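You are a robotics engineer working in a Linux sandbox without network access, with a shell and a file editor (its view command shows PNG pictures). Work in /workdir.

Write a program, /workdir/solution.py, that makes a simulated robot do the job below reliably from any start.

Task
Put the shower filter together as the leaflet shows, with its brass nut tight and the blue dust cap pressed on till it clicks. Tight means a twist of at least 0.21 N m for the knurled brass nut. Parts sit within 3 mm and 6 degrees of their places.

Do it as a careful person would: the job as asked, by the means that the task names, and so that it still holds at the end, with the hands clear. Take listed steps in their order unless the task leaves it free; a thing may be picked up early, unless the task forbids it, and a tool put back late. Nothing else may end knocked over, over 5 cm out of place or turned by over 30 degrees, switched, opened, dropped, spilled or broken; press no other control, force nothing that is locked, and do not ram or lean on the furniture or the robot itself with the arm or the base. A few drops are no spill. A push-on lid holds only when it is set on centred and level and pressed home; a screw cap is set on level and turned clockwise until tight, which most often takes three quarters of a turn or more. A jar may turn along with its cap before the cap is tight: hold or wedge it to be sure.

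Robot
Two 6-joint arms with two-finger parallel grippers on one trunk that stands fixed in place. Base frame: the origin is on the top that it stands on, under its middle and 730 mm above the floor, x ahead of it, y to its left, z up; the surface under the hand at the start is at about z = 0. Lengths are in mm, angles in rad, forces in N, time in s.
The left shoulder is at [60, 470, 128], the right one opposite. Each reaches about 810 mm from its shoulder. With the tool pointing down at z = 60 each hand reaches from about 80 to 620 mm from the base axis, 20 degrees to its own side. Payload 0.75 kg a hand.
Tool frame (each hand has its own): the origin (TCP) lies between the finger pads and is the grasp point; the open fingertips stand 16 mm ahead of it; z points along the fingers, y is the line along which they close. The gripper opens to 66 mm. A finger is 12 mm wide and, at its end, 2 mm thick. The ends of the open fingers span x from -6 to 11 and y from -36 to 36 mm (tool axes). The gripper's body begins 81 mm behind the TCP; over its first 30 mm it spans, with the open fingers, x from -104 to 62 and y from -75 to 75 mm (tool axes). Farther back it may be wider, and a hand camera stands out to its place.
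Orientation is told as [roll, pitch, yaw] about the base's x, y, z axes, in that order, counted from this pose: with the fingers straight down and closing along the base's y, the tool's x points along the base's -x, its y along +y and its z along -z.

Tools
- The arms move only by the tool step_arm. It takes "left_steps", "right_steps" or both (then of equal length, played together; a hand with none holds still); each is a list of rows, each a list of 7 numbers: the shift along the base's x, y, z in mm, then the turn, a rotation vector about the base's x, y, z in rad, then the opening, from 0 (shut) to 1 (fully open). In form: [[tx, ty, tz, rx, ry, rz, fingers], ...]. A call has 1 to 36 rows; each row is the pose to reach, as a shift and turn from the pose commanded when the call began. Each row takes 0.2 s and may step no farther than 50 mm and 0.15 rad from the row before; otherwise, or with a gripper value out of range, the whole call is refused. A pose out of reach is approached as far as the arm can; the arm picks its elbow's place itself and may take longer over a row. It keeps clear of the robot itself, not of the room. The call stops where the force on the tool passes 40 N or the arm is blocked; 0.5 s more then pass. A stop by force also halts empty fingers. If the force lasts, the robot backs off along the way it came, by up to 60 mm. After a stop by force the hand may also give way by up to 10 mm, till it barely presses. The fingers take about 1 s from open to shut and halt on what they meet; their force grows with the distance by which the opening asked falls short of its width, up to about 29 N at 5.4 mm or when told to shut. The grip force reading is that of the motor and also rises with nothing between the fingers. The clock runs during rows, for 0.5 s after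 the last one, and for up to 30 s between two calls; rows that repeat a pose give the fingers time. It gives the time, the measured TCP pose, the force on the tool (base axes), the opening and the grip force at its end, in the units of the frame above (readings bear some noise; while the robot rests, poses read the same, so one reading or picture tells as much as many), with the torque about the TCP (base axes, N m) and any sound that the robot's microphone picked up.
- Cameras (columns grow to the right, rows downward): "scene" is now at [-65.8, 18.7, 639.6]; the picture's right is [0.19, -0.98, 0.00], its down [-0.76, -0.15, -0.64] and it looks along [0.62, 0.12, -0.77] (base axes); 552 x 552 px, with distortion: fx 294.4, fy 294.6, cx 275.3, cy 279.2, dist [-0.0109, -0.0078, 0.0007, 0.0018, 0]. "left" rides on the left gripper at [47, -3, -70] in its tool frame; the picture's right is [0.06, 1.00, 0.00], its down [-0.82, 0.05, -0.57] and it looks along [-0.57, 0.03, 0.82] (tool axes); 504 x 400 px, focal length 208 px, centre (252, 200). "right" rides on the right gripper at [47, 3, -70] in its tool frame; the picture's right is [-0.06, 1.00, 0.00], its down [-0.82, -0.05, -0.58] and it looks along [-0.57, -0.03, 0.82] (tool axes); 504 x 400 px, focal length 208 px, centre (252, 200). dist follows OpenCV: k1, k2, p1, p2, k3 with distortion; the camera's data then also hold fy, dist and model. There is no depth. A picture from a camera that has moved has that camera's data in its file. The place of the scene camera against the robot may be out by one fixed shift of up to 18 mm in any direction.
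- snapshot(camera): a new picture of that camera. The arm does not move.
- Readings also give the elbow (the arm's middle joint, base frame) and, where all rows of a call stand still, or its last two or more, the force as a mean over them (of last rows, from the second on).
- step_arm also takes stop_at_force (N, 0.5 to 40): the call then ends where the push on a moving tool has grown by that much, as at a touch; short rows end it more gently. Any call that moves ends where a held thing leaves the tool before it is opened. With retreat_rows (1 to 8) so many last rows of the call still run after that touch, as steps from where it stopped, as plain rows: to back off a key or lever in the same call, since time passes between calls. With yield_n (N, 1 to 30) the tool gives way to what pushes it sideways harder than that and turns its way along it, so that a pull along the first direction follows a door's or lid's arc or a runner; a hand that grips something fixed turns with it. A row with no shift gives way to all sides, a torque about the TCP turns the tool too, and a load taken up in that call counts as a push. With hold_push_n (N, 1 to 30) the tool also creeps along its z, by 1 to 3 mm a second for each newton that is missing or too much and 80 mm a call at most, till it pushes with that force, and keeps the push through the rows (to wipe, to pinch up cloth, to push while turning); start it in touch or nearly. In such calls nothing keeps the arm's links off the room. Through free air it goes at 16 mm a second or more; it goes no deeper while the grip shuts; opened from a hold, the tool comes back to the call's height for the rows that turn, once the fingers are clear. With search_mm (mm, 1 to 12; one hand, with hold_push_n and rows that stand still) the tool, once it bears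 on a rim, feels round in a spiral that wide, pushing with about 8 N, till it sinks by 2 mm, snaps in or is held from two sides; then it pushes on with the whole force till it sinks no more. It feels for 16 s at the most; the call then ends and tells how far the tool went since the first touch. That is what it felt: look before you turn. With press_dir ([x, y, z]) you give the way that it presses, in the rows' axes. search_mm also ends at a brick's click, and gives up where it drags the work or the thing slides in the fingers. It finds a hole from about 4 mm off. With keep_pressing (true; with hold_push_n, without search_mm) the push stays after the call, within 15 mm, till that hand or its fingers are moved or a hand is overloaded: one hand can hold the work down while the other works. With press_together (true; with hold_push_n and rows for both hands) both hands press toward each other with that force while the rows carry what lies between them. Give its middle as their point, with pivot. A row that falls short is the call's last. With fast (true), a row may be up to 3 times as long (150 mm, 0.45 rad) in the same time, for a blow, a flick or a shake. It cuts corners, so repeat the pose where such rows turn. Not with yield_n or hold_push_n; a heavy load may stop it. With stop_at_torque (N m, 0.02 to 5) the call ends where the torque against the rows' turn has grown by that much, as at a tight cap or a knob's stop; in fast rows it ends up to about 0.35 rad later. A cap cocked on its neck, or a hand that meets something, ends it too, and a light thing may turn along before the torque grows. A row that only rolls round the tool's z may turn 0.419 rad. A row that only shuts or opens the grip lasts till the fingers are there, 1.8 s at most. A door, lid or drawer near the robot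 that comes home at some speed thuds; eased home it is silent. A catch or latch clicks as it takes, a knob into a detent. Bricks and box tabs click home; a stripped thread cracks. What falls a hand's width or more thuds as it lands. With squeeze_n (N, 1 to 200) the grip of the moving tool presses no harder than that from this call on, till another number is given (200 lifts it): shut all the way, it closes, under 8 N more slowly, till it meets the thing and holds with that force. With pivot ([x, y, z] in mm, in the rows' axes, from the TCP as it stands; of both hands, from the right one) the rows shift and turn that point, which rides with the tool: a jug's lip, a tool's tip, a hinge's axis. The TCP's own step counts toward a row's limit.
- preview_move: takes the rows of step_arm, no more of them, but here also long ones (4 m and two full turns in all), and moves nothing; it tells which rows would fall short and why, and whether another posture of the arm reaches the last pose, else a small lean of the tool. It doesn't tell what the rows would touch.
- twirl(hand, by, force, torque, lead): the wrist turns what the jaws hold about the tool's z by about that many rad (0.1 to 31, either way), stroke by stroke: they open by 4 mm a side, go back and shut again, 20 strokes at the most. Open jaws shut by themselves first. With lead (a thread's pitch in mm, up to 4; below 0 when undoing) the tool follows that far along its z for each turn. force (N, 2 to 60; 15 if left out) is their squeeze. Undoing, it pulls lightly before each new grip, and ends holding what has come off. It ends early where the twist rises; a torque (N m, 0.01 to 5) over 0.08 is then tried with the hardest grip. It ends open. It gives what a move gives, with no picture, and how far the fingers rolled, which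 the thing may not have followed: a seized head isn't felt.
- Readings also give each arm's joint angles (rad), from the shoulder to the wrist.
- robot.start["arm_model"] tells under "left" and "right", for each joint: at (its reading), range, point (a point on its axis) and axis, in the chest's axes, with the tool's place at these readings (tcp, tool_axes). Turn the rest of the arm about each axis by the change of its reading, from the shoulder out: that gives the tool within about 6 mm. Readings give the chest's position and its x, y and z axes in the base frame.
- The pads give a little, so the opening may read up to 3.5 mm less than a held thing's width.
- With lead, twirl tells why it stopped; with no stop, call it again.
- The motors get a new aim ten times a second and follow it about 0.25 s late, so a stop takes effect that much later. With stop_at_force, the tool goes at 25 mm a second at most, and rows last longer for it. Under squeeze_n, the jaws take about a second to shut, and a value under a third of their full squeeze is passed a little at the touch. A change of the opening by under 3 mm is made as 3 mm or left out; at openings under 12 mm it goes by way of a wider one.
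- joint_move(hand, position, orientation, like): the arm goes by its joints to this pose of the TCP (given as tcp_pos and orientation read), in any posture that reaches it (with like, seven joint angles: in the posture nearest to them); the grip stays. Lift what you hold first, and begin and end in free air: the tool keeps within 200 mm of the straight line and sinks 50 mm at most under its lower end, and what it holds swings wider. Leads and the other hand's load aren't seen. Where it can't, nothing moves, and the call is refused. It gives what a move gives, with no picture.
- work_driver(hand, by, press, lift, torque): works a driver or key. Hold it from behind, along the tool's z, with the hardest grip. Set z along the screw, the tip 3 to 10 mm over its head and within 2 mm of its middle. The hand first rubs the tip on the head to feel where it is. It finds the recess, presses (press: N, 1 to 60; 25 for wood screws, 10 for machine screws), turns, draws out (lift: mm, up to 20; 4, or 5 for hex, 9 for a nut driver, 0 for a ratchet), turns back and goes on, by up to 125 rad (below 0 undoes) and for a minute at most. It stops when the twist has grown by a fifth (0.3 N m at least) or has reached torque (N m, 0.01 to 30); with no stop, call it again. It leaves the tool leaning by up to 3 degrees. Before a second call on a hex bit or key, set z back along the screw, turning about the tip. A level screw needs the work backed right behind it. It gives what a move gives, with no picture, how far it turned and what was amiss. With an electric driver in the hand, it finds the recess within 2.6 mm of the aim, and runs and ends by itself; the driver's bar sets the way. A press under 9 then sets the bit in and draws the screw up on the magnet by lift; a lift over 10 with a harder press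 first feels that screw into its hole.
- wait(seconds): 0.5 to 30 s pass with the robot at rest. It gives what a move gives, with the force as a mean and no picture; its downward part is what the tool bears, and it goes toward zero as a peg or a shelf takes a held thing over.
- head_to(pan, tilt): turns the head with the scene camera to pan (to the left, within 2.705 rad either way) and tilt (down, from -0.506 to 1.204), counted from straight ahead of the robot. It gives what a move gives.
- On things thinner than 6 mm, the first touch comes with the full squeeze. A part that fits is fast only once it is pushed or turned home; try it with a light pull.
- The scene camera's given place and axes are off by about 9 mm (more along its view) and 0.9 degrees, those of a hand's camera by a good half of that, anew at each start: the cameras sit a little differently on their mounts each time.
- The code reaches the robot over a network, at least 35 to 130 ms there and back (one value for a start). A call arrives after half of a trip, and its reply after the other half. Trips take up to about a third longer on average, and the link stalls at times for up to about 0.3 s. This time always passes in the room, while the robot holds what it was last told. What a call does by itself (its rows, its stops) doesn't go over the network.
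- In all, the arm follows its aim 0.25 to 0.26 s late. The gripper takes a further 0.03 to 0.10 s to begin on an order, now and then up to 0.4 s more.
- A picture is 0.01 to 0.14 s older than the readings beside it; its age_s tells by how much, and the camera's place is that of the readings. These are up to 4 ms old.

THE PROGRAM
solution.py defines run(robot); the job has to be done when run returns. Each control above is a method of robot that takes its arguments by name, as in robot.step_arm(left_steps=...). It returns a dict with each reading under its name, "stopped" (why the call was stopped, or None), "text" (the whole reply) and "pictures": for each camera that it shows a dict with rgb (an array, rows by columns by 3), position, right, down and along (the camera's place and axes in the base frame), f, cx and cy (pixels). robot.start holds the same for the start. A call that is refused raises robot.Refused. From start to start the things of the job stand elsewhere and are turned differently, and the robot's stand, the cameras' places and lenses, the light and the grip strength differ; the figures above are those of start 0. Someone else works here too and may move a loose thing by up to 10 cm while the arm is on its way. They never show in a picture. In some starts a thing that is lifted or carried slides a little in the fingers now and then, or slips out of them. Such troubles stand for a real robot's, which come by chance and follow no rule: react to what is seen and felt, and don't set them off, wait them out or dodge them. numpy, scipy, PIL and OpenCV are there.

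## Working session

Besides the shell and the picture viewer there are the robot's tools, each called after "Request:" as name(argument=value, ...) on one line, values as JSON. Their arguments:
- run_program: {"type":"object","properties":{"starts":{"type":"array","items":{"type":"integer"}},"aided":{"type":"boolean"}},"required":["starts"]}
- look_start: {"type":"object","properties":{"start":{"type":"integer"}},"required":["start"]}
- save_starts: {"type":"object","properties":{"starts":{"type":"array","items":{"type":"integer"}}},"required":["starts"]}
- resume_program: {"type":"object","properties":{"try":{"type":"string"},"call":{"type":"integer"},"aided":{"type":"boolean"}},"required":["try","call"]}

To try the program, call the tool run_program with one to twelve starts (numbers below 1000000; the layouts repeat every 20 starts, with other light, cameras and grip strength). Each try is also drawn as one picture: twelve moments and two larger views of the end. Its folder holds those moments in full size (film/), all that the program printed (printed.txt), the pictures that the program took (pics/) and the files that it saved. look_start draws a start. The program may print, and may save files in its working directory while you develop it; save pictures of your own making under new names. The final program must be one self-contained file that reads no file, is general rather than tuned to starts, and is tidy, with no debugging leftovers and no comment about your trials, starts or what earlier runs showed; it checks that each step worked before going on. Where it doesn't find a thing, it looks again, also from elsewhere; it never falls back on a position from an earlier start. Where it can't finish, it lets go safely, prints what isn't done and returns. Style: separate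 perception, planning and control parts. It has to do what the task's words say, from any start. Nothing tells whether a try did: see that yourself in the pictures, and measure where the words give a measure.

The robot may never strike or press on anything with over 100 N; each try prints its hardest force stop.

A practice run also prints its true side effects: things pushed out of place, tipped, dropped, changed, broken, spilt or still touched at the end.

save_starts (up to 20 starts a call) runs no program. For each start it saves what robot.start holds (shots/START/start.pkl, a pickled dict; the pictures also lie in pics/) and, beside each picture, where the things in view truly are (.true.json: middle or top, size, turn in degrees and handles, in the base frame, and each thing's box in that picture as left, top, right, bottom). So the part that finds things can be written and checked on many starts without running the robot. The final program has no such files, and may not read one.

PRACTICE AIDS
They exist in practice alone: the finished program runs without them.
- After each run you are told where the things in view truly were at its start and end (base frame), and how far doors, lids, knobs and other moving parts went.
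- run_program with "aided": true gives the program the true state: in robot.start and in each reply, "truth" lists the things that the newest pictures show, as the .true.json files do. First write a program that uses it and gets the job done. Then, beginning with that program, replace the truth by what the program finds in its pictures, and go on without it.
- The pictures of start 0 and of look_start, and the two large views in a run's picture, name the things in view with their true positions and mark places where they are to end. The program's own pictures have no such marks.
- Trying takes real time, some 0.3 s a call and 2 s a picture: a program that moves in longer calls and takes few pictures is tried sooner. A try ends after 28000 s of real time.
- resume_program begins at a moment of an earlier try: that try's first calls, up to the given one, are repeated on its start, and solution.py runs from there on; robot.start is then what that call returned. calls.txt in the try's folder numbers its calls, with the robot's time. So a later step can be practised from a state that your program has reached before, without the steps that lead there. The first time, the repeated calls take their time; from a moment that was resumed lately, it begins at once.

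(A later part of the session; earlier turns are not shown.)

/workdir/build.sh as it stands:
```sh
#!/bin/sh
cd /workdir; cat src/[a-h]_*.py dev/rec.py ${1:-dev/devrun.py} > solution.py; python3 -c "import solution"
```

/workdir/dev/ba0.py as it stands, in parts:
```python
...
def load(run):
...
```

View /tmp/m.png

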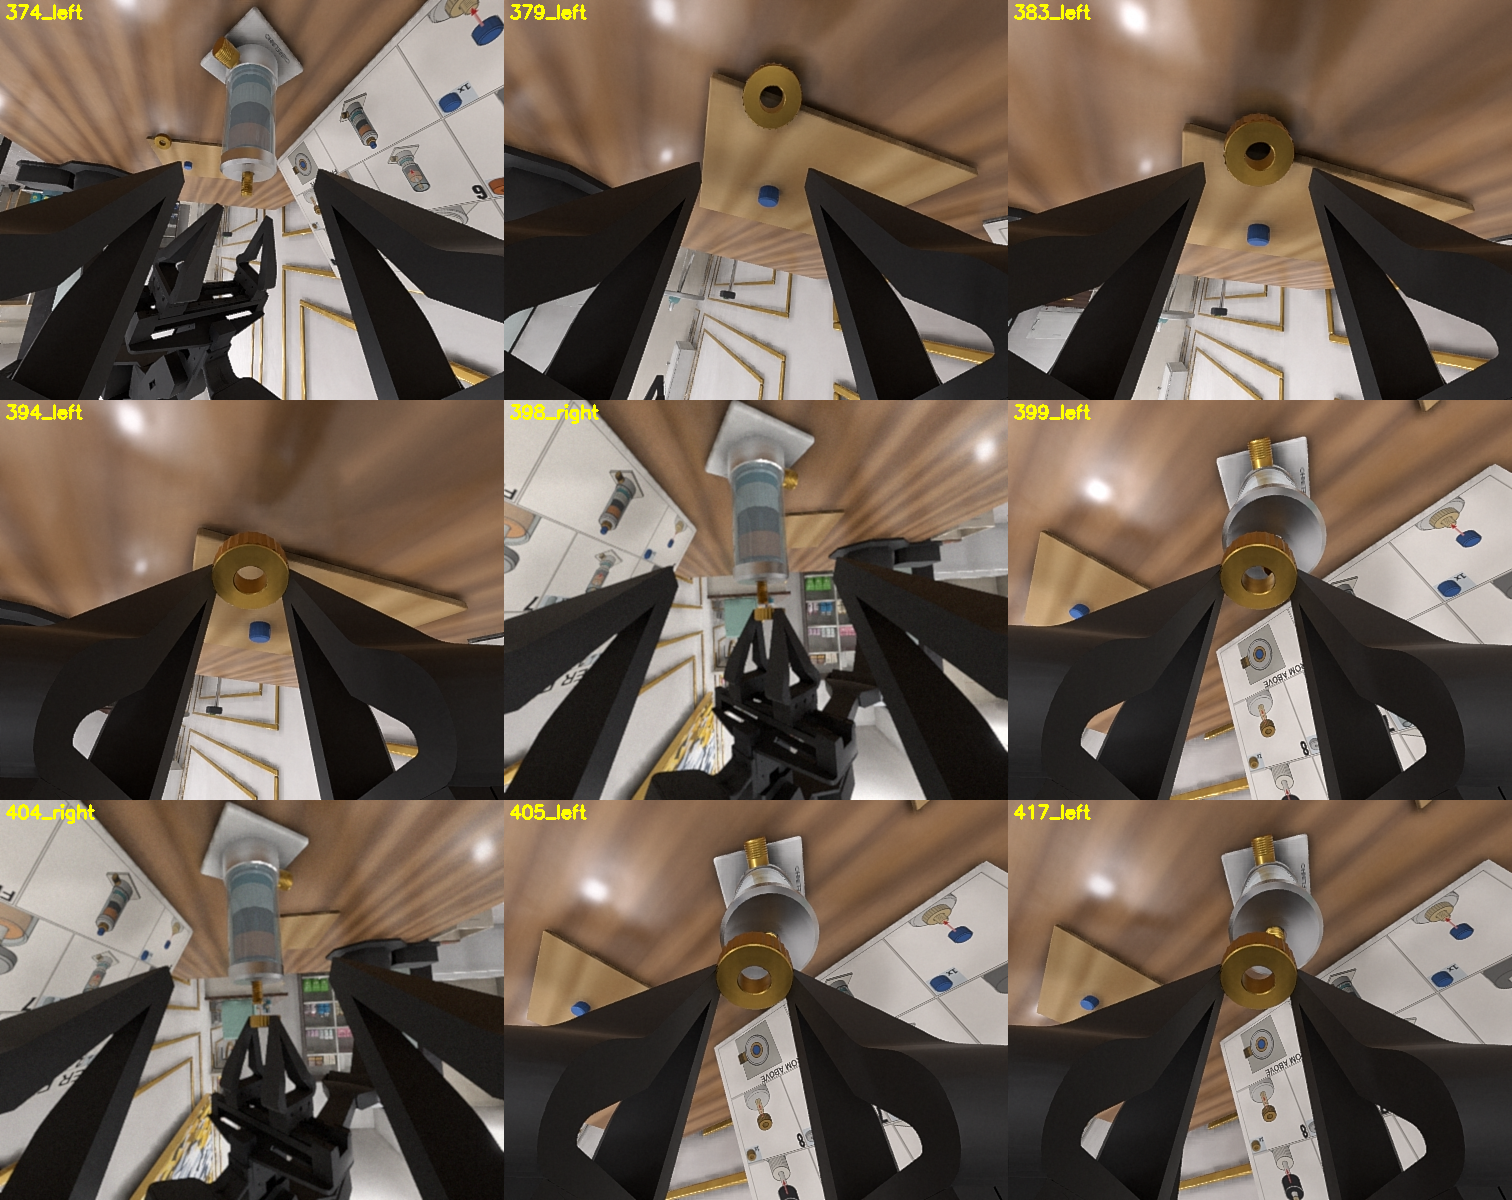

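```bash
cd /workdir && ./build.sh && cat dev/L.py dev/st.py dev/vw.py dev/hy.py; cat dev/py
```

```text
# library: from L import *
import sys,pickle,zlib,numpy as np,cv2,functools
sys.path.insert(0,'/workdir'); import solution as S
from solution import *
from PIL import Image
np.set_printoptions(precision=2,suppress=True,linewidth=200)
@functools.lru_cache(3)
def load(run):
    L=[e for e in pickle.load(open(f'/workdir/runs/{run}/log.pkl','rb')) if e[0]!='note']
    return {r.get('call',0):(n,k,r) for n,k,r in L}, pickle.load(open(f'/workdir/runs/{run}/sights.pkl','rb'))
class _R: start={}
def world(run,call,after=False,k=0):
    return S._load(zlib.decompress(load(run)[1][call][k][6 if after else 5]),_R)
def sight(run,call,after=False,k=0):
    (cam,pic),=load(run)[0][call][2]['pictures'].items()
    return Sight(world(run,call,after,k),cam,pic)
def redo(run,call,k=0):
    s=sight(run,call,k=k); _,name,a,kw,r,*_=load(run)[1][call][k]
    return s,getattr(s,name)(*a,**kw),r
def truth(run,call):
    return {t['name']:t for t in load(run)[0][call][2].get('truth',[])}
def draw(s,zoom=2,crop=None,names=None,size=None,overlay=True):
    v=s.view; im=cv2.resize(v.rgb,None,fx=zoom,fy=zoom,interpolation=cv2.INTER_CUBIC)
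    for n in (names or s.world.located) if overlay else ():
        pose=s.from_base()@s.world.pose(n)
        if (pose@SHAPES[n].middle)[2,3]<20: continue
        pts,_=s.matcher(n).outline(pose)
        for p in v.project(place(pose,pts)) if len(pts) else ():
            cv2.circle(im,tuple(int(x) for x in np.rint((p+.5)*zoom-.5)),1 if zoom>2 else 0,(255,0,0) if n!=BASE else (0,255,0),-1)
    if crop is not None:
        c=v.project(place(s.from_base(),np.array(crop[0],float))[0]); h=crop[1]
        im=cv2.getRectSubPix(im,(int(2*h*zoom),)*2,tuple(float(x) for x in c*zoom))
    if s.camera!='scene': im=im[::-1,::-1]
    return np.ascontiguousarray(im)
def show(ims,cols=2,out='/tmp/s.png'):
    h=max(i.shape[0] for i in ims);w=max(i.shape[1] for i in ims);cols=min(cols,len(ims))
    W=np.zeros((h*-(-len(ims)//cols),w*cols,3),np.uint8)
    for k,i in enumerate(ims): W[k//cols*h:k//cols*h+i.shape[0],k%cols*w:k%cols*w+i.shape[1]]=i
    Image.fromarray(W).save(out)
def steps(r,k0,k1,name=None):
    C,Sg=load(r);w=None
    for k in range(k0,k1):
        n,kw,rep=C[k]
        if n=='step_arm':
            s='left' if 'left_steps' in kw else 'right'
            if w: w.note(rep)
            print(k,s[0],len(kw[s+'_steps']),w.from_post(name).round(1) if w and name else rep[s+'_tcp_pos'],(np.delete(rep[s+'_joint angles'],2)*1e3).astype(int),np.rint(rep[s+'_force']).astype(int),rep['stopped'] or '')
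        elif k in Sg:
            a=world(r,k);w=world(r,k,1)
            print(k,'look',kw['camera'][0],*([a.from_post(name).round(1),w.from_post(name).round(1),name in (Sg[k][0][4] or ()) if not isinstance(Sg[k][0][4],(bool,np.bool_)) else Sg[k][0][4]] if name else []),'B' if isinstance(Sg[k][0][4],set) and BASE in Sg[k][0][4] else '-')
TN={BASE:'filter base',SIEVE:'sieve disc',WHITE:'white felt cartridge',BLACK:'black carbon cartridge',ORANGE:'orange mineral cartridge',SLEEVE:'clear filter sleeve',TOP:'chrome filter top',NUT:'knurled brass nut',CAP:'blue dust cap'}
def true_rel(run,call,name):
    T=truth(run,call)
    if TN[BASE] not in T or TN[name] not in T: return None
    b=T[TN[BASE]]; axis=np.array(b['centre'])-3*heading(np.radians(b['yaw'])); axis[2]-=83
    return np.array(T[TN[name]]['centre'])-axis, b['tilt'], T[TN[name]]['tilt']
def est_rel(w,name):
    return w.centre(name)-place(w.pose(BASE),np.array([0,0,w.centre(name)[2]-w.pose(BASE)[2,3]]))[0]*[1,1,0]-w.pose(BASE)[2,3]*Z
_world=world
def world(run,call,after=False,k=0):
    w=_world(run,call,after,k)
    if any(not isinstance(v,list) for v in w.table_colours.values()): w.table_colours={c:list(v) for c,v in _tables(run,call).items()}
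    return w
@functools.lru_cache(3)
def _alltables(run):
    out=[]
    for k in sorted(load(run)[1])[:40]:
        w=_world(run,k); w.table_colours={}
        (cam,pic),=load(run)[0][k][2]['pictures'].items()
        v=Sight.__new__(Sight); v.world,v.belief,v.camera,v.view=w,w.belief,cam,View(pic)
        if cam=='scene': w.belief.values['head']=read_camera(pic)
        v.cover_robot(); out.append((k,cam,v.view.table_colour(v.bare_table())))
    return out
def _tables(run,call):
    d={}
    for k,c,t in _alltables(run):
        if k<call and t is not None: d.setdefault(c,[]).append(t)
    return d
from L import *
import time
from L import _R
def job(run,label):
    calls,data=pickle.load(open(f'/workdir/runs/{run}/states.pkl','rb'))[label]
    return S._load(data,_R)
class Replay:
    class Refused(Exception): pass
    def __init__(s,run,call): s.C=load(run)[0]; s.calls=call; s.start=s.C[0][2]
    def __getattr__(s,n):
        if n.startswith('_'): raise AttributeError(n)
        def f(**k):
            s.calls+=1
            if s.calls not in s.C or s.C[s.calls][0]!=n: raise SystemExit(f'diverged at {s.calls}')
            return s.C[s.calls][2]
        return f
def replay(run,label):
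    calls,data=pickle.load(open(f'/workdir/runs/{run}/states.pkl','rb'))[label]
    r=Replay(run,calls); return S._load(data,r),r
# vw.py run:call[:zoom] ... redo the search and draw it
from st import *
ims=[]
for a in sys.argv[1:]:
    run,k,*z=a.split(':'); run='0'+run.replace('_','_start'); k=int(k)
    Sg=load(run)[1]
    i=[i for i,e in enumerate(Sg[k]) if e[2] and e[2][0] in TN and (len(z)<2 or e[2][0]==getattr(S,z[1]))][0]; e=Sg[k][i]; n=e[2][0]
    s=sight(run,k,False,i); r=s.find(n) if e[1]=='find' else n in s.review(*e[2]); w=s.world
    d=length(w.centre(n)-w.pose(s.camera)[:3,3]); h=int(s.view.focal*SHAPES[n].radius*float(z[0] if z else 2.5)/d)
    im=cv2.resize(draw(s,zoom=4,crop=(w.centre(n),h),names=[n]),(280,280),interpolation=cv2.INTER_AREA)
    cv2.putText(im,f"{a} {r} {w.centre(n).round()}",(2,12),0,0.4,(255,255,0),1); ims.append(im)
show(ims,4)
# hy.py NAME run:call ... best fit of each kind of rest
from st import *
ims=[]; N=getattr(S,sys.argv[1])
for a in sys.argv[2:]:
    run,k=a.split(':'); run='0'+run.replace('_','_start'); k=int(k); out=[]
    for kind in (1,0,-1):
        s=sight(run,k,after=True); w=s.world; shape=SHAPES[N]; seeker=s.matcher(N,Seeker); ms=[]
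        for rep in range(3):
          for pose,sigma,unl in s.rests(N,w.pose(N)):
            if round(pose[2,2])!=kind: continue
            s.belief.declare("guess", pose, sigma, about=shape.pivot(pose))
            ms.append(s.expect('guess',shape,unl,(pose,sigma))); ms[-1].pin(shape.middle,np.clip(0.25*shape.radius,3,10))
        if not ms: continue
        m=seeker.best(ms)
        P=w.pose(s.camera)@m.pose
        con=seeker.colour_scores(m.pose[None],shape.inner,shape.surround(inverse(m.pose)[:3,3]))[1][0]
        es=seeker.end_score(m.pose,m.pose[None])[0] if shape.mark else 0
        out.append(f"{kind}: w{m.worth:.2f} edge{m.score-con/2-es:.2f} con{con:.2f} sup{m.support:.2f} sur{m.surprise:.1f} end{es:.2f}")
        w.belief.values[N]=P; d=length(m.pose[:3,3])
        ims.append(cv2.resize(draw(s,zoom=4,crop=(w.centre(N),int(208*shape.radius*1.6/d)),names=[N]),(200,200),interpolation=cv2.INTER_AREA))
    print(a,*out,sep=' | ')
show(ims,6)
#!/bin/sh
cd /workdir/dev; OMP_NUM_THREADS=1 PYTHONPATH=$PYTHONPATH:/workdir/dev exec python3 "$@"
```

Request:
run_program(starts=[2017,2021,2022])

```text
start 2017: the program ran to its end; ended at 1296 s after 651 calls; force stops 0; side effects: none; picture: runs/035_start2017/film.png
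truly, at the start (base frame, mm): filter base middle [376.0, 54.0, 83.0], turned 149.0 degrees; sieve disc middle [282.0, 370.0, 13.0], turned -154.0 degrees; white felt cartridge middle [439.0, 243.0, 16.0], turned 19.0 degrees; black carbon cartridge middle [263.0, 266.0, 20.0], turned -60.0 degrees; orange mineral cartridge middle [344.0, 218.0, 20.0], turned 2.0 degrees; clear filter sleeve middle [453.0, -344.0, 51.0], turned -173.0 degrees; chrome filter top middle [342.0, -161.0, 18.0], turned -158.0 degrees; knurled brass nut middle [260.0, -161.0, 12.0], turned 108.0 degrees; blue dust cap middle [308.0, -257.0, 16.0], turned -67.0 degrees; housing board middle [335.0, -251.0, 4.0], turned -82.0 degrees; cartridge board middle [324.0, 292.0, 4.0], turned -90.0 degrees; shower filter leaflet middle [604.0, 28.0, 133.0], turned -89.0 degrees
truly, at the end (base frame, mm): filter base middle [378.0, 54.0, 83.0], turned 148.0 degrees; sieve disc middle [381.0, 52.0, 44.0], turned 175.0 degrees; white felt cartridge middle [381.0, 52.0, 61.0], turned -34.0 degrees; black carbon cartridge middle [380.0, 52.0, 85.0], turned 46.0 degrees; orange mineral cartridge middle [380.0, 52.0, 109.0], turned 67.0 degrees; clear filter sleeve middle [380.0, 53.0, 81.0], turned -64.0 degrees; chrome filter top middle [380.0, 52.0, 132.0], turned 134.0 degrees; knurled brass nut middle [380.0, 52.0, 148.0], turned 49.0 degrees; blue dust cap middle [380.0, 52.0, 165.0], turned 161.0 degrees; cartridge board middle [324.0, 292.0, 4.0], turned -90.0 degrees; housing board middle [336.0, -253.0, 4.0], turned -81.0 degrees
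The nut is tight: it bore a twist of 0.40 N m.
The cap has clicked home.
133:white cartridge has slid in the fingers 306:clear sleeve slipped out of the right hand 557:left arm was stopped (stopped in row 3 (left hand): the torq cpu 209

start 2021: the program ran to its end; ended at 1017 s after 488 calls; force stops 0; side effects: none; picture: runs/035_start2021/film.png
truly, at the start (base frame, mm): filter base middle [335.0, 15.0, 83.0], turned -131.0 degrees; sieve disc middle [343.0, 330.0, 13.0], turned -118.0 degrees; white felt cartridge middle [271.0, 177.0, 12.0], turned 13.0 degrees; black carbon cartridge middle [253.0, 369.0, 20.0], turned 173.0 degrees; orange mineral cartridge middle [398.0, 214.0, 20.0], turned 94.0 degrees; clear filter sleeve middle [333.0, -162.0, 55.0], turned 140.0 degrees; chrome filter top middle [430.0, -118.0, 14.0], turned 159.0 degrees; knurled brass nut middle [454.0, -213.0, 6.0], turned 124.0 degrees; blue dust cap middle [217.0, -249.0, 8.0], turned -94.0 degrees; housing board middle [335.0, -230.0, 4.0], turned -90.0 degrees; cartridge board middle [323.0, 298.0, 4.0], turned -96.0 degrees; shower filter leaflet middle [592.0, 74.0, 133.0], turned -90.0 degrees
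truly, at the end (base frame, mm): filter base middle [335.0, 19.0, 83.0], turned -128.0 degrees; sieve disc middle [337.0, 22.0, 44.0], turned -134.0 degrees; white felt cartridge middle [337.0, 22.0, 61.0], turned 23.0 degrees; black carbon cartridge middle [337.0, 21.0, 85.0], turned -164.0 degrees; orange mineral cartridge middle [337.0, 21.0, 109.0], turned 78.0 degrees; clear filter sleeve middle [336.0, 22.0, 81.0], turned 163.0 degrees; chrome filter top middle [337.0, 22.0, 132.0], turned 125.0 degrees; knurled brass nut middle [337.0, 21.0, 148.0], turned 167.0 degrees; blue dust cap middle [337.0, 21.0, 165.0], turned -83.0 degrees; cartridge board middle [323.0, 298.0, 4.0], turned -96.0 degrees; housing board middle [335.0, -230.0, 4.0], turned -90.0 degrees
The nut is tight: it bore a twist of 0.36 N m.
The cap has clicked home.
cpu 151

start 2022: the program ran to its end; ended at 1126 s after 534 calls; force stops 1, the hardest at 40 N; side effects: none; picture: runs/035_start2022/film.png
truly, at the start (base frame, mm): filter base middle [376.0, 46.0, 83.0], turned 99.0 degrees; sieve disc middle [384.0, 391.0, 13.0], turned -148.0 degrees; white felt cartridge middle [269.0, 247.0, 20.0], turned -36.0 degrees; black carbon cartridge middle [257.0, 342.0, 20.0], turned -155.0 degrees; orange mineral cartridge middle [407.0, 234.0, 20.0], turned 37.0 degrees; clear filter sleeve middle [391.0, -401.0, 27.0], turned -174.0 degrees; chrome filter top middle [249.0, -191.0, 18.0], turned 9.0 degrees; knurled brass nut middle [363.0, -107.0, 6.0], turned 163.0 degrees; blue dust cap middle [194.0, -271.0, 8.0], turned -7.0 degrees; housing board middle [334.0, -250.0, 4.0], turned -87.0 degrees; cartridge board middle [332.0, 323.0, 4.0], turned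 -87.0 degrees; shower filter leaflet middle [616.0, 24.0, 133.0], turned -91.0 degrees
truly, at the end (base frame, mm): filter base middle [380.0, 46.0, 83.0], turned 96.0 degrees; sieve disc middle [381.0, 43.0, 44.0], turned 174.0 degrees; white felt cartridge middle [381.0, 43.0, 61.0], turned -50.0 degrees; black carbon cartridge middle [381.0, 43.0, 85.0], turned -179.0 degrees; orange mineral cartridge middle [380.0, 43.0, 109.0], turned 16.0 degrees; clear filter sleeve middle [381.0, 42.0, 81.0], turned 162.0 degrees; chrome filter top middle [380.0, 43.0, 132.0], turned -44.0 degrees; knurled brass nut middle [381.0, 43.0, 148.0], turned 7.0 degrees; blue dust cap middle [381.0, 43.0, 165.0], turned -140.0 degrees; cartridge board middle [331.0, 320.0, 4.0], turned -87.0 degrees; housing board middle [334.0, -250.0, 4.0], turned -87.0 degrees
The nut is tight: it bore a twist of 0.36 N m.
The cap has clicked home.
361:left arm was stopped (stopped in row 3 (left hand): the torq 402:" 527:left arm was stopped (stopped in row 9 (left hand): the forc cpu 155
```

```bash
cd /workdir; cat runs/034_start2017/pics/394_left.json; echo; grep -n -A14 "mount brass nut" runs/035_start2017/trace.txt | head -30; tail -22 runs/035_start2022/trace.txt; python3 -c "
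import pickle
print(list(pickle.load(open('runs/035_start2017/states.pkl','rb'))))"
```

```text
{"position": [219.6, -92.5, 87.0], "right": [0.8893, 0.443, -0.1144], "down": [0.2903, -0.3532, 0.8894], "along": [0.3536, -0.8241, -0.4426], "f": 208.5, "cx": 252.0, "cy": 200.0, "age_s": 0.044}
119:[388] > mount brass nut
120-[388] > fetch brass nut
121-[405]    fetch left 28.1 lean 8 grip [ 3.7  0.1 17.7]
122-[405] > thread brass nut left
123-[409] > enter brass nut 166.0
124-[409] > align brass nut 166.0
125-[418]    align 2 [0. 0.] [-0.9 -0.3  7.8  0.1  1.  -1.9]
126-[421]    enter [ -0.3   0.5 161. ]
127-[421] > release_height brass nut left
128-[421]    release_height 0
129-[424] > seated brass nut
130-[425]    seated brass nut True [-0.1  0.2  0.7]
131-[425] > tighten
132-[425] > hold_base right
133-[434]    press 18 [2.0, 1.4, 20.0] 
[479] > fetch blue cap
[491]    fetch right 18.7 lean 23 grip [-2.9 -0.1 21.8]
[491] > thread blue cap right
[496] > enter blue cap 166.0
[496] > align blue cap 166.0
[505]    align 2 [0. 0.] [-0.1 -0.2  7.5  0.1  1.5  0.7]
[508]    enter [  0.4  -0.  159.4]
[508] > release_height blue cap right
[508]    release_height 0
[510] > seated blue cap
[512]    seated blue cap True [ 0.6 -0.1  0.2]
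[523]    press 12 [7.6, -8.2, 19.4] 
[524]    press 17 [3.8, -5.9, 26.0] 
[525]    press 22 [-0.6, 0.5, 27.4] 
[526]    press 26 [4.1, -7.0, 36.6] 
[527] TROUBLE the left arm was stopped (stopped in row 9 (left hand): the force on the tool passed its limit at 40 N (the readings are from after the stop); the commanded pose is now the measured one)
[529] > press_cap
[529] > mount blue cap
[529] > seated blue cap
[532]    seated blue cap True [ 0.1  0.1 -0.8]
[532] > seated blue cap
[533]    seated blue cap True [ 0.1  0.1 -0.7]['mount_sieve_20', 'thread_sieve_left_33', 'mount_white_104', 'thread_white_left_114', 'mount_white_134', 'thread_white_left_134', 'mount_black_218', 'thread_black_left_229', 'mount_orange_259', 'thread_orange_left_270', 'mount_sleeve_291', 'thread_sleeve_right_305', 'mount_sleeve_307', 'thread_sleeve_right_322', 'mount_top_346', 'thread_top_right_357', 'mount_nut_388', 'thread_nut_left_405', 'tighten__425', 'press_cap__608', 'mount_cap_608', 'thread_cap_right_618']
```

```bash
cd /workdir && cat src/e_planning.py
```

```text
# ----------------------------------------------------------------------------------------
# Planning
# ----------------------------------------------------------------------------------------

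PAD = np.array([2.5, 0.0, 11.0])        # the spot of the finger pads that is set on a part's axis
TIP = np.array([3.0, 0.0, 16.0])        # the middle of the shut fingers' end
TIP_CORNER = np.array([7.5, 0.0, 15.0])  # the spot of a leaning finger that touches first
HOVER = 45.0                            # height above a grip from which the hand looks and comes down
ENTRY = POST_HEIGHT + 14                # height of a part's underside when it is brought over the post
NUT_GRIP, NUT_GAP = 20.0, 42.0          # the TCP's height above the nut's underside, and the open gap round it
AZIMUTHS = np.arange(24) * np.pi / 12

# Angles between the tool and a part's axis that are tried on a standing, a lying and an upended part.
UPRIGHT_LEANS = np.radians([0, 12, 22, 32, 44, -15, -32])
LYING_LEANS = np.radians([42, 50, 58, 90, -42, -50, -90])
UPENDED_LEANS = np.radians([132, -137])

SHOULDER_SOLIDS = Solid(88, -128, 40), Solid(108, -128, -30)
ARM_SOLIDS = [(2, np.eye(4), Solid(42, 0, 300)), (6, np.eye(4), Solid(36, -215, -105)),
              (6, np.eye(4), Solid(28, -105, -50, 75)), (6, pose_of(-70 * X), Solid(36, -135, -93, 24)),
              (6, pose_of(45 * X), Solid(18, -90, -58)), (6, np.eye(4), Solid(15, -50, 16, 50))]


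def hand_points(gap):
    """Points on the hand, in the tool's frame, each with the room it needs: rows of x, y, z, room."""
    tips = np.array([(8, 0, 15), (-1, 0, 16.5), (8, 2.5, 14), (-1, 2.5, 15)])
    roots = np.array([(25, 7, -54), (-27, 7, -54), (25, 30, -50), (-27, 30, -50)])
    share = np.array([0, 0.1, 0.2, 0.35, 0.5, 0.75, 1])[:, None, None]
    finger = (tips + share * (roots - tips)).reshape(-1, 3) + gap / 2 * Y
    finger = np.c_[finger, 0.05 * (16.5 - finger[:, 2])]
    rail = box_corners((-18, 0, 18), np.linspace(-69, 69, 11), [-87], [10])
    mount = np.r_[box_corners([-98], (-16, 0, 16), (-103, -120), [10]),
                  box_corners((-80, -62, -44), (-16, 0, 16), [-112], [10])]
    camera = np.array([(50, 0, -75, 19), (34, 0, -86, 10)])
    return np.r_[finger, finger * [1, -1, 1, 1], rail, mount, camera]


def without_tips(points):
    return points[points[:, 2] < -5]


def part_points(shape, pose):
    """Points on a part at that pose, in the form of hand_points."""
    body = shape.solids[0]
    heights = np.linspace(0, shape.height, int(shape.height / 20) + 2)
    rings = [body.ring(14, scale, 0, np.full(14, z)) for z in heights for scale in (1, 0.5)[:1 + (z == 0)]]
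    points = place(pose, np.concatenate(rings + [np.zeros((1, 3))]))
    return np.c_[points, np.zeros(len(points))]


def leaning(point, lean, spot):
    """The tool with that spot of it at the point; a positive lean dips the camera's side."""
    return pose_of(point, -lean * Y) @ TOOL_DOWN @ pose_of(-spot)


def spun(pose, angles):
    """The pose turned about its own z by these angles, counted from where its y is level."""
    return pose @ turned(Z, np.arctan2(pose[2, 1], pose[2, 0]) + angles)


def open_gap(shape):
    return min(FULL_GAP, 2 * shape.radius + 16)


def grip_options(shape, pose):
    """The leans, and the heights on the part from best to worst, at which it may be gripped."""
    deepest = min(shape.height - 5, 14)
    if pose[2, 2] > 0.7:
        return UPRIGHT_LEANS, shape.height - np.arange(deepest, -1, -1.5)
    if pose[2, 2] > -0.7:
        return LYING_LEANS, np.array([max(shape.height / 2, shape.height - 30)])
    return UPENDED_LEANS, np.arange(min(deepest, shape.height / 2), 0, -1.5)


@dataclass
class Pick:
    """A way to take a part: the hand, the part's frame, and the tool's pose in that frame."""
    side: str
    frame: np.ndarray
    grip: np.ndarray
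    cost: float

    @property
    def tool(self):
        return self.frame @ self.grip

    def adjust(self, shape, pose):
        """Follows the part to a newly seen pose; tells whether that differed only a little."""
        frames = np.concatenate([spun(end, np.radians(np.arange(360))) for end in shape.ends(pose)])
        frame = frames[(frames * self.frame)[:, :3, :3].sum((1, 2)).argmax()]
        change, self.frame = motion_between(self.frame @ shape.middle, frame @ shape.middle), frame
        return length(change[:3]) < 9 and length(change[3:]) < 0.2


class Planner:
    """Chooses grips, viewpoints and routes that the arms reach and that touch nothing."""

    def __init__(self, world):
        self.world, self.tried = world, []

    # Room

    def obstacles(self, side, ignore, drops):
        """(inverse pose, solid or shape, extra room) for everything that the arm must miss."""
        world, other = self.world, other_side(side)
        found = [(np.eye(4), HEAD_POST, 5)]
        found += [(pose, solid, 2) for pose in world.shoulders.values() for solid in SHOULDER_SOLIDS]
        if other not in ignore:
            links = world.links_at(other, world.joints(other))
            found += [(shifted(links[link] @ pose, -drop * Z), solid, 0)
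                      for link, pose, solid in ARM_SOLIDS for drop in drops]
        for name in world.located - {*ignore, world.held[side]}:
            room = 10 if name == LEAFLET else 0 if name in {*world.studied, *BOARDS} else 12
            found.append((world.pose(name), SHAPES[name], room))
        return [(inverse(pose), solid, room) for pose, solid, room in found]

    def clearance(self, side, joints, points, ignore=(), drops=(0,)):
        """Least free room round hand and forearm at each row of joint angles; negative: a clash.

        The other arm counts as if lowered by each of the drops.
        """
        links = self.world.links_at(side, joints)
        spots = np.concatenate([place(links[6], points[:, :3]), place(links[6], np.outer([-140, -170, -200], Z)),
                                place(links[2], np.outer([0, 80, 150, 200, 250], Z))], -2)
        room = np.r_[points[:, 3], np.full(8, 42.0)]
        least = (spots[..., 2] - room).min(-1)
        for back, solid, extra in self.obstacles(side, ignore, drops):
            near = solid.distance(place(back, spots[..., ::6, :])).min(-1) < 120
            if near.any():
                free = (solid.distance(place(back, spots[near])) - room).min(-1) - extra
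                least[near] = np.minimum(least[near], free)
        return least

    def hand(self, side, gap=None):
        """The hand's points with what it holds, at the given or the present opening."""
        world, name = self.world, self.world.held[side]
        points = hand_points(world.gaps[side] if gap is None else gap)
        return np.r_[points, part_points(SHAPES[name], world.belief.values[name])] if name else points

    def strain(self, side, tools, points, lifts=(0,), least=1.2, ignore=()):
        """Cost of having the tool at each pose and at these lifts above it; infinite if it can't.

        The other arm is taken to be out of the way by then.
        """
        cost = np.zeros(len(tools))
        for lift in lifts:
            left = np.flatnonzero(np.isfinite(cost))
            joints = self.world.joints_at(side, shifted(tools[left], lift * Z))
            room = joint_room(joints)
            free = np.full(len(left), -99.0)
            free[room > 0] = self.clearance(side, joints[room > 0], points, [*ignore, *SIDES])
            posture = (0.12 * abs(joints[:, 3]) + 0.05 * abs(joints[:, 5]) + 2 * np.clip(0.3 - room, 0, 1)
                       + 0.08 * np.clip(least + 3 + min(lift / 4, 5) - free, 0, 8))
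            cost[left] = np.where(free >= least, np.maximum(cost[left], posture), np.inf)
        return cost

    # Taking and placing

    def picks(self, name, pose):
        """Ways to take the part, the cheapest first; ones that may graze something only if there are no others."""
        return self.picks_with(1.2, name, pose) or self.picks_with(-1, name, pose)

    def picks_with(self, margin, name, pose):
        """The best pick for each hand and lean that keeps that margin."""
        shape, found = SHAPES[name], []
        points = hand_points(open_gap(shape))
        for end in shape.ends(pose):
            if shape.either_way and end[2, 2] < -0.7:
                continue
            frames, (leans, heights) = spun(end, AZIMUTHS), grip_options(shape, end)
            for side, lean in itertools.product(SIDES, leans):
                grips = leaning(np.outer(heights, Z), lean, PAD)
                tools = frames[None] @ grips[:, None]
                roll = abs(tools[..., 2, 1])
                sound = (tools[..., 2, 2] < -0.6) & (roll < (0.55 if abs(end[2, 2]) > 0.7 else 0.2))
                cost = np.full(sound.shape, np.inf)
                cost[sound] = self.strain(side, tools[sound], points, (0, HOVER / 2, HOVER), margin, [name])
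                cost += 0.6 * np.linspace(0, 1, len(heights))[:, None] + 0.5 * roll + 0.7 * abs(lean)
                for tried in self.tried:
                    turned_alike = (tools * tried)[..., :3, :3].sum((2, 3)) > 2.8
                    cost += turned_alike & (length((tools - tried)[..., :3, 3]) < 20)
                height, azimuth = np.unravel_index(cost.argmin(), cost.shape)
                if np.isfinite(cost.min()):
                    found.append(Pick(side, frames[azimuth], grips[height], cost.min()))
        return sorted(found, key=lambda pick: pick.cost)

    def seating(self, name, side, grip):
        """The best turn of the part on the post for that grip, as its pose at the seat, and the cost."""
        shape, seat = SHAPES[name], SEATS[name]
        frames = self.world.pose(BASE) @ pose_of(seat * Z) @ turned(Z, AZIMUTHS)
        if grip[2, 2] > -0.5:
            return frames[0], np.inf
        lifts = np.linspace(ENTRY - seat, max(0, POST_HEIGHT - seat - shape.height - 50), 4)
        points = hand_points(open_gap(shape))
        cost = self.strain(side, frames @ grip, points, lifts, -1.5, [name, *self.world.stack])
        return frames[cost.argmin()], cost.min()

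    def release_height(self, name, side, frame):
        """How low the hand can bring the held part before the post gets in its way."""
        world, heights = self.world, np.arange(SEATS[name], POST_HEIGHT, 3)[::-1]
        tools = shifted(world.on_post(frame, 0), np.outer(heights, Z)) @ inverse(world.belief.values[name])
        points = without_tips(hand_points(open_gap(SHAPES[name])))
        free = np.isfinite(self.strain(side, tools, points, least=2, ignore=world.stack))
        return heights[max(np.cumprod(free).sum() - 1, 0)]

    def direct(self, name, pose):
        """The best pick from which the same hand can put the part on the post, or None."""
        best, least = None, np.inf
        for pick in self.picks(name, pose):
            if pick.cost < least:
                cost = pick.cost + self.seating(name, pick.side, pick.grip)[1]
                best, least = (pick, cost) if cost < least else (best, least)
        return best

    def resting_places(self, name, side, grip):
        """Free places where the hand can set the part down, standing if the grip allows; best first."""
        world, shape = self.world, SHAPES[name]
        rests = [np.eye(4), *(pose_of(shape.radius * Z, np.pi / 2 * way) @ inverse(shape.middle) for way in (Y, -Y))]
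        rest = rests[0] if grip[2, 2] < -0.6 else min(rests[1:], key=lambda rest: (rest @ grip)[2, 2])
        points, width = hand_points(open_gap(shape)), max(shape.radius, shape.height / 2)
        rest = shifted(rest, max(1.5 - min(place(rest @ grip, points[:, :3])[:, 2] - points[:, 3]), 0) * Z)
        spots = box_corners(np.arange(120, 460, 30), np.arange(-420, 421, 30), [0])
        outside = np.array([world.nearest_step(spot)[0] for spot in spots])
        spots[outside < 0, 2] = BOARD_HEIGHT
        free = abs(outside) > width + 15
        for other in world.located - {name, *BOARDS}:
            free &= SHAPES[other].distance(place(inverse(world.pose(other)), spots + 10 * Z)) > width + 50
        poses = (pose_of(spots[free])[:, None] @ turned(Z, AZIMUTHS[::2]) @ rest).reshape(-1, 4, 4)
        poses = poses[RANDOM.permutation(len(poses))[:600]]
        cost = self.strain(side, poses @ grip, points, (0, HOVER), 0.5, [name])
        cost += 0.002 * length(poses[:, :3, 3] - world.centre(BASE))
        return poses[cost.argsort()[:np.isfinite(cost).sum()]]

    def relay(self, name, side, grip):
        """A resting place from which a new grip takes the part on to the post, or None."""
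        return next((pose for pose in self.resting_places(name, side, grip)[:12] if self.direct(name, pose)), None)

    def resting_place(self, name, side):
        """Where to set the held part down: for a new grip if that can be, else anywhere free."""
        grip = self.world.grip(name)
        for pose in (self.relay(name, side, grip), *self.resting_places(name, side, grip)[:1]):
            if pose is not None:
                return pose
        raise Trouble(f"there is no place to set the {name} down")

    def allows(self, name, pick):
        """Whether the pick is still clear of everything."""
        points = hand_points(open_gap(SHAPES[name]))
        return np.isfinite(self.strain(pick.side, pick.tool[None], points, (0, HOVER / 2), -1.5, [name])[0])

    def pick(self, name):
        """How to take the part, or None: straight to the post if that can be, and rather not as tried before."""
        pose = self.world.pose(name)
        detours = (pick for pick in self.picks(name, pose)[:6] if self.relay(name, pick.side, pick.grip) is not None)
        pick = self.direct(name, pose) or next(detours, None)
        if pick:
            self.tried.append(pick.tool)
        return pick

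    # Work on the stack; these poses are in the base's frame

    def holding(self, side):
        """The tool's pose and opening with both fingertips on the base's plate."""
        along_edge = [(30 * -X, skew, 58) for skew in (0, -0.12, 0.12, -0.22, 0.22)]
        on_corner = [(np.array([-31, -31, 0]), np.pi / 4 + skew, 12) for skew in (0, -0.3, 0.3, -0.55, 0.55)]
        options = []
        for rank, (spot, skew, gap) in enumerate(along_edge + on_corner):
            leans = np.array([0.87, 0.8, 0.93])
            tools = (turned(Z, np.arange(4) * np.pi / 2)[:, None] @ pose_of(spot + PLATE_HEIGHT * Z, skew * Z)
                     @ np.array([leaning(0 * Z, lean, TIP_CORNER) for lean in leans])).reshape(-1, 4, 4)
            cost = self.strain(side, self.world.pose(BASE) @ tools, without_tips(hand_points(gap)), (0, 15, 30))
            cost += np.tile(4 * abs(leans - leans[0]), 4) + 0.12 * rank
            options.append((cost.min(), tools[cost.argmin()], gap))
        return self.cheapest(options, "hold the base")

    def turning(self):
        """The hand that best stands upright over the nut."""
        tools = self.world.pose(BASE) @ pose_of((SEATS[NUT] + NUT_GRIP) * Z) @ turned(Z, AZIMUTHS) @ TOOL_DOWN
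        points = without_tips(hand_points(NUT_GAP))
        options = [(self.strain(side, tools, points, (0, 12)).min(), side) for side in SIDES]
        return self.cheapest(options, "stand over the nut")[0]

    def stroke(self, side):
        """The widest range through which the wrist can roll while it holds the nut."""
        rolls, free = np.linspace(-2.3, 2.3, 47), True
        for height in (SEATS[NUT], NUT_TIGHT_HEIGHT):
            joints = self.world.joints_at(side, self.world.pose(BASE) @ pose_of((height + NUT_GRIP) * Z) @ TOOL_DOWN)
            postures = np.c_[np.tile(joints[:5], (len(rolls), 1)), rolls]
            free &= self.clearance(side, postures, without_tips(hand_points(NUT_GAP))) > 3
        stretch = max(np.split(rolls[free], np.flatnonzero(np.diff(np.flatnonzero(free)) > 1) + 1), key=len)
        if len(stretch) < 8:
            raise Trouble("the wrist has no room to turn the nut")
        return stretch[0], stretch[-1]

    def pressing(self):
        """The hand, and its pose with the shut fingertips on the cap."""
        top, options = (SEATS[CAP] + SHAPES[CAP].height) * Z, []
        for side, lean in itertools.product(SIDES, (0, 0.15, 0.3, 0.45)):
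            tools = turned(Z, AZIMUTHS) @ leaning(top, lean, TIP)
            cost = self.strain(side, self.world.pose(BASE) @ tools, without_tips(hand_points(0)), (0, 20)) + lean
            options.append((cost.min(), side, tools[cost.argmin()]))
        return self.cheapest(options, "press on the cap")

    @staticmethod
    def cheapest(options, purpose):
        cost, *choice = min(options, key=lambda option: option[0])
        if not np.isfinite(cost):
            raise Trouble(f"no hand can {purpose}")
        return choice

    # Looking and getting about

    def viewpoint(self, side, point, distance):
        """A pose of the tool, not far from the present one, from which the camera sees the point; or None."""
        tools = np.concatenate([
            pose_of(point) @ turned(Z, AZIMUTHS) @ leaning(0 * Z, lean, np.array([15, 0, away]))
            for lean in (0, 0.2, 0.4, 0.6) for away in (distance, distance + 40, distance + 90)])
        cost = self.strain(side, tools, self.hand(side, FULL_GAP), least=15)
        cost += 0.006 * length(tools[:, :3, 3] - point) + 0.5 * (1 + tools[:, 2, 2])
        cost += 0.1 * abs(self.world.joints_at(side, tools) - self.world.joints(side)).sum(1)
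        return tools[cost.argmin()] if np.isfinite(cost.min()) else None

    def lookout(self, side):
        """Joint angles from which the camera sees the whole post from aside; or None.

        There the hand and its line of sight stay clear of the other arm, even if that goes down.
        """
        point = self.world.centre(BASE) + 90 * Z
        tools = np.concatenate([
            pose_of(point) @ turned(Z, AZIMUTHS) @ leaning(0 * Z, lean, np.array([-25, 0, away]))
            for lean in (0.3, 0.5, 0.7, 0.9) for away in (130, 160, 200, 250)])
        joints, points = self.world.joints_at(side, tools), self.hand(side, FULL_GAP)
        cost = self.strain(side, tools, points, least=15)
        cost += 0.006 * length(tools[:, :3, 3] - point) + 2 * abs(tools[:, 2, 2] + 0.7)
        cost += np.minimum(abs(joints - self.world.joints(side)).max(1), 0.4)
        able, sight = np.isfinite(cost), [(0, 0, 40, 0), (-10, 0, 70, 0)]
        free = self.clearance(side, joints[able], np.r_[points, sight], drops=(0, 60, 130))
        cost[able] += np.where(free > 20, 0, np.inf)
        return joints[cost.argmin()] if np.isfinite(cost.min()) else None

    def detours(self, side, joints):
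        """Postures above, behind, beside and nearer to the shoulder than the given one."""
        tool = self.world.links_at(side, joints)[-1]
        home = unit((self.world.shoulders[side] - tool)[:3, 3] * [1, 1, 0])
        shifts = [lift * Z + back * home for lift in (0, 30, 70, 130, 200) for back in (0, 60, 140)]
        shifts += [lift * Z + aside * np.cross(Z, home) for lift in (20, 160) for aside in (-50, 50)]
        shifts += [-back * tool[:3, 2] for back in (40, 100)]
        postures = self.world.joints_at(side, shifted(tool, shifts))
        return postures[joint_room(postures) > -0.05]

    def route(self, side, goal):
        """Waypoints in joint angles from the arm's place to the goal, with as much room as can be had."""
        if not joint_room(goal) > -0.15:
            raise Trouble(f"the {side} arm can't reach its goal")
        for margin in (18, 9, 3):
            waypoints = self.route_with(margin, side, goal)
            if waypoints is not None:
                return waypoints
        raise Blocked(f"the {side} arm has no clear way")

    def route_with(self, margin, side, goal):
        """The shortest route that keeps that margin once it is away from its ends, or None."""
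        ends, points = np.array([self.world.joints(side), goal]), self.hand(side)
        end_room = self.clearance(side, ends, points)
        end_spots = self.world.links_at(side, ends)[-1][:, :3, 3]

        def free(path):
            spots = self.world.links_at(side, path)[-1][:, None, :3, 3]
            needed = (end_room - 1.5 + margin / 120 * length(spots - end_spots)).min(1)
            return self.clearance(side, path, points) >= np.minimum(needed, margin)

        vias = np.concatenate([self.detours(side, joints) for joints in (*ends, self.parking(side))])
        stops = np.r_[ends, vias[free(vias)]]
        spans, proven = length(stops[:, None] - stops) + 0.1, set()
        while True:
            onward, route = dijkstra(spans, indices=1, return_predecessors=True)[1], [0]
            while route[-1] != 1:
                route.append(onward[route[-1]])
                if route[-1] < 0:
                    return None
            for leg in set(itertools.pairwise(route)) - proven:
                first, second = stops[list(leg)]
                if not free(np.linspace(first, second, int(abs(second - first).sum() / 0.06) + 3)).all():
                    spans[leg] = spans[leg[::-1]] = np.inf
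                    break
                proven.add(leg)
            else:
                return stops[route[1:]]

    def way_up(self, side):
        """The lift that takes the hand and its load off the post or the table, and how much of it is in reach."""
        world, tool = self.world, self.world.tool(side)
        points = place(tool, self.hand(side)[:, :3])
        near_post = BASE in world.located and length((tool - world.pose(BASE))[:2, 3]) < 22 + 60 * (tool[2, 3] > 120)
        lifts = np.linspace(0, max((ENTRY + 2 if near_post else HOVER) - points[:, 2].min(), 0), 40)
        room = joint_room(world.joints_at(side, shifted(tool, np.outer(lifts, Z))))
        return lifts[-1], lifts[np.cumprod(room[1:] > np.clip(room[0] - 0.01, -0.18, -0.05)).sum()]

    def parking(self, side):
        """Joint angles at which the arm is out of the other's way and out of the head's view."""
        return joints_for(shifted(TOOL_DOWN, [230, np.sign(self.world.shoulders[side][1, 3]) * 15, 120]))
```

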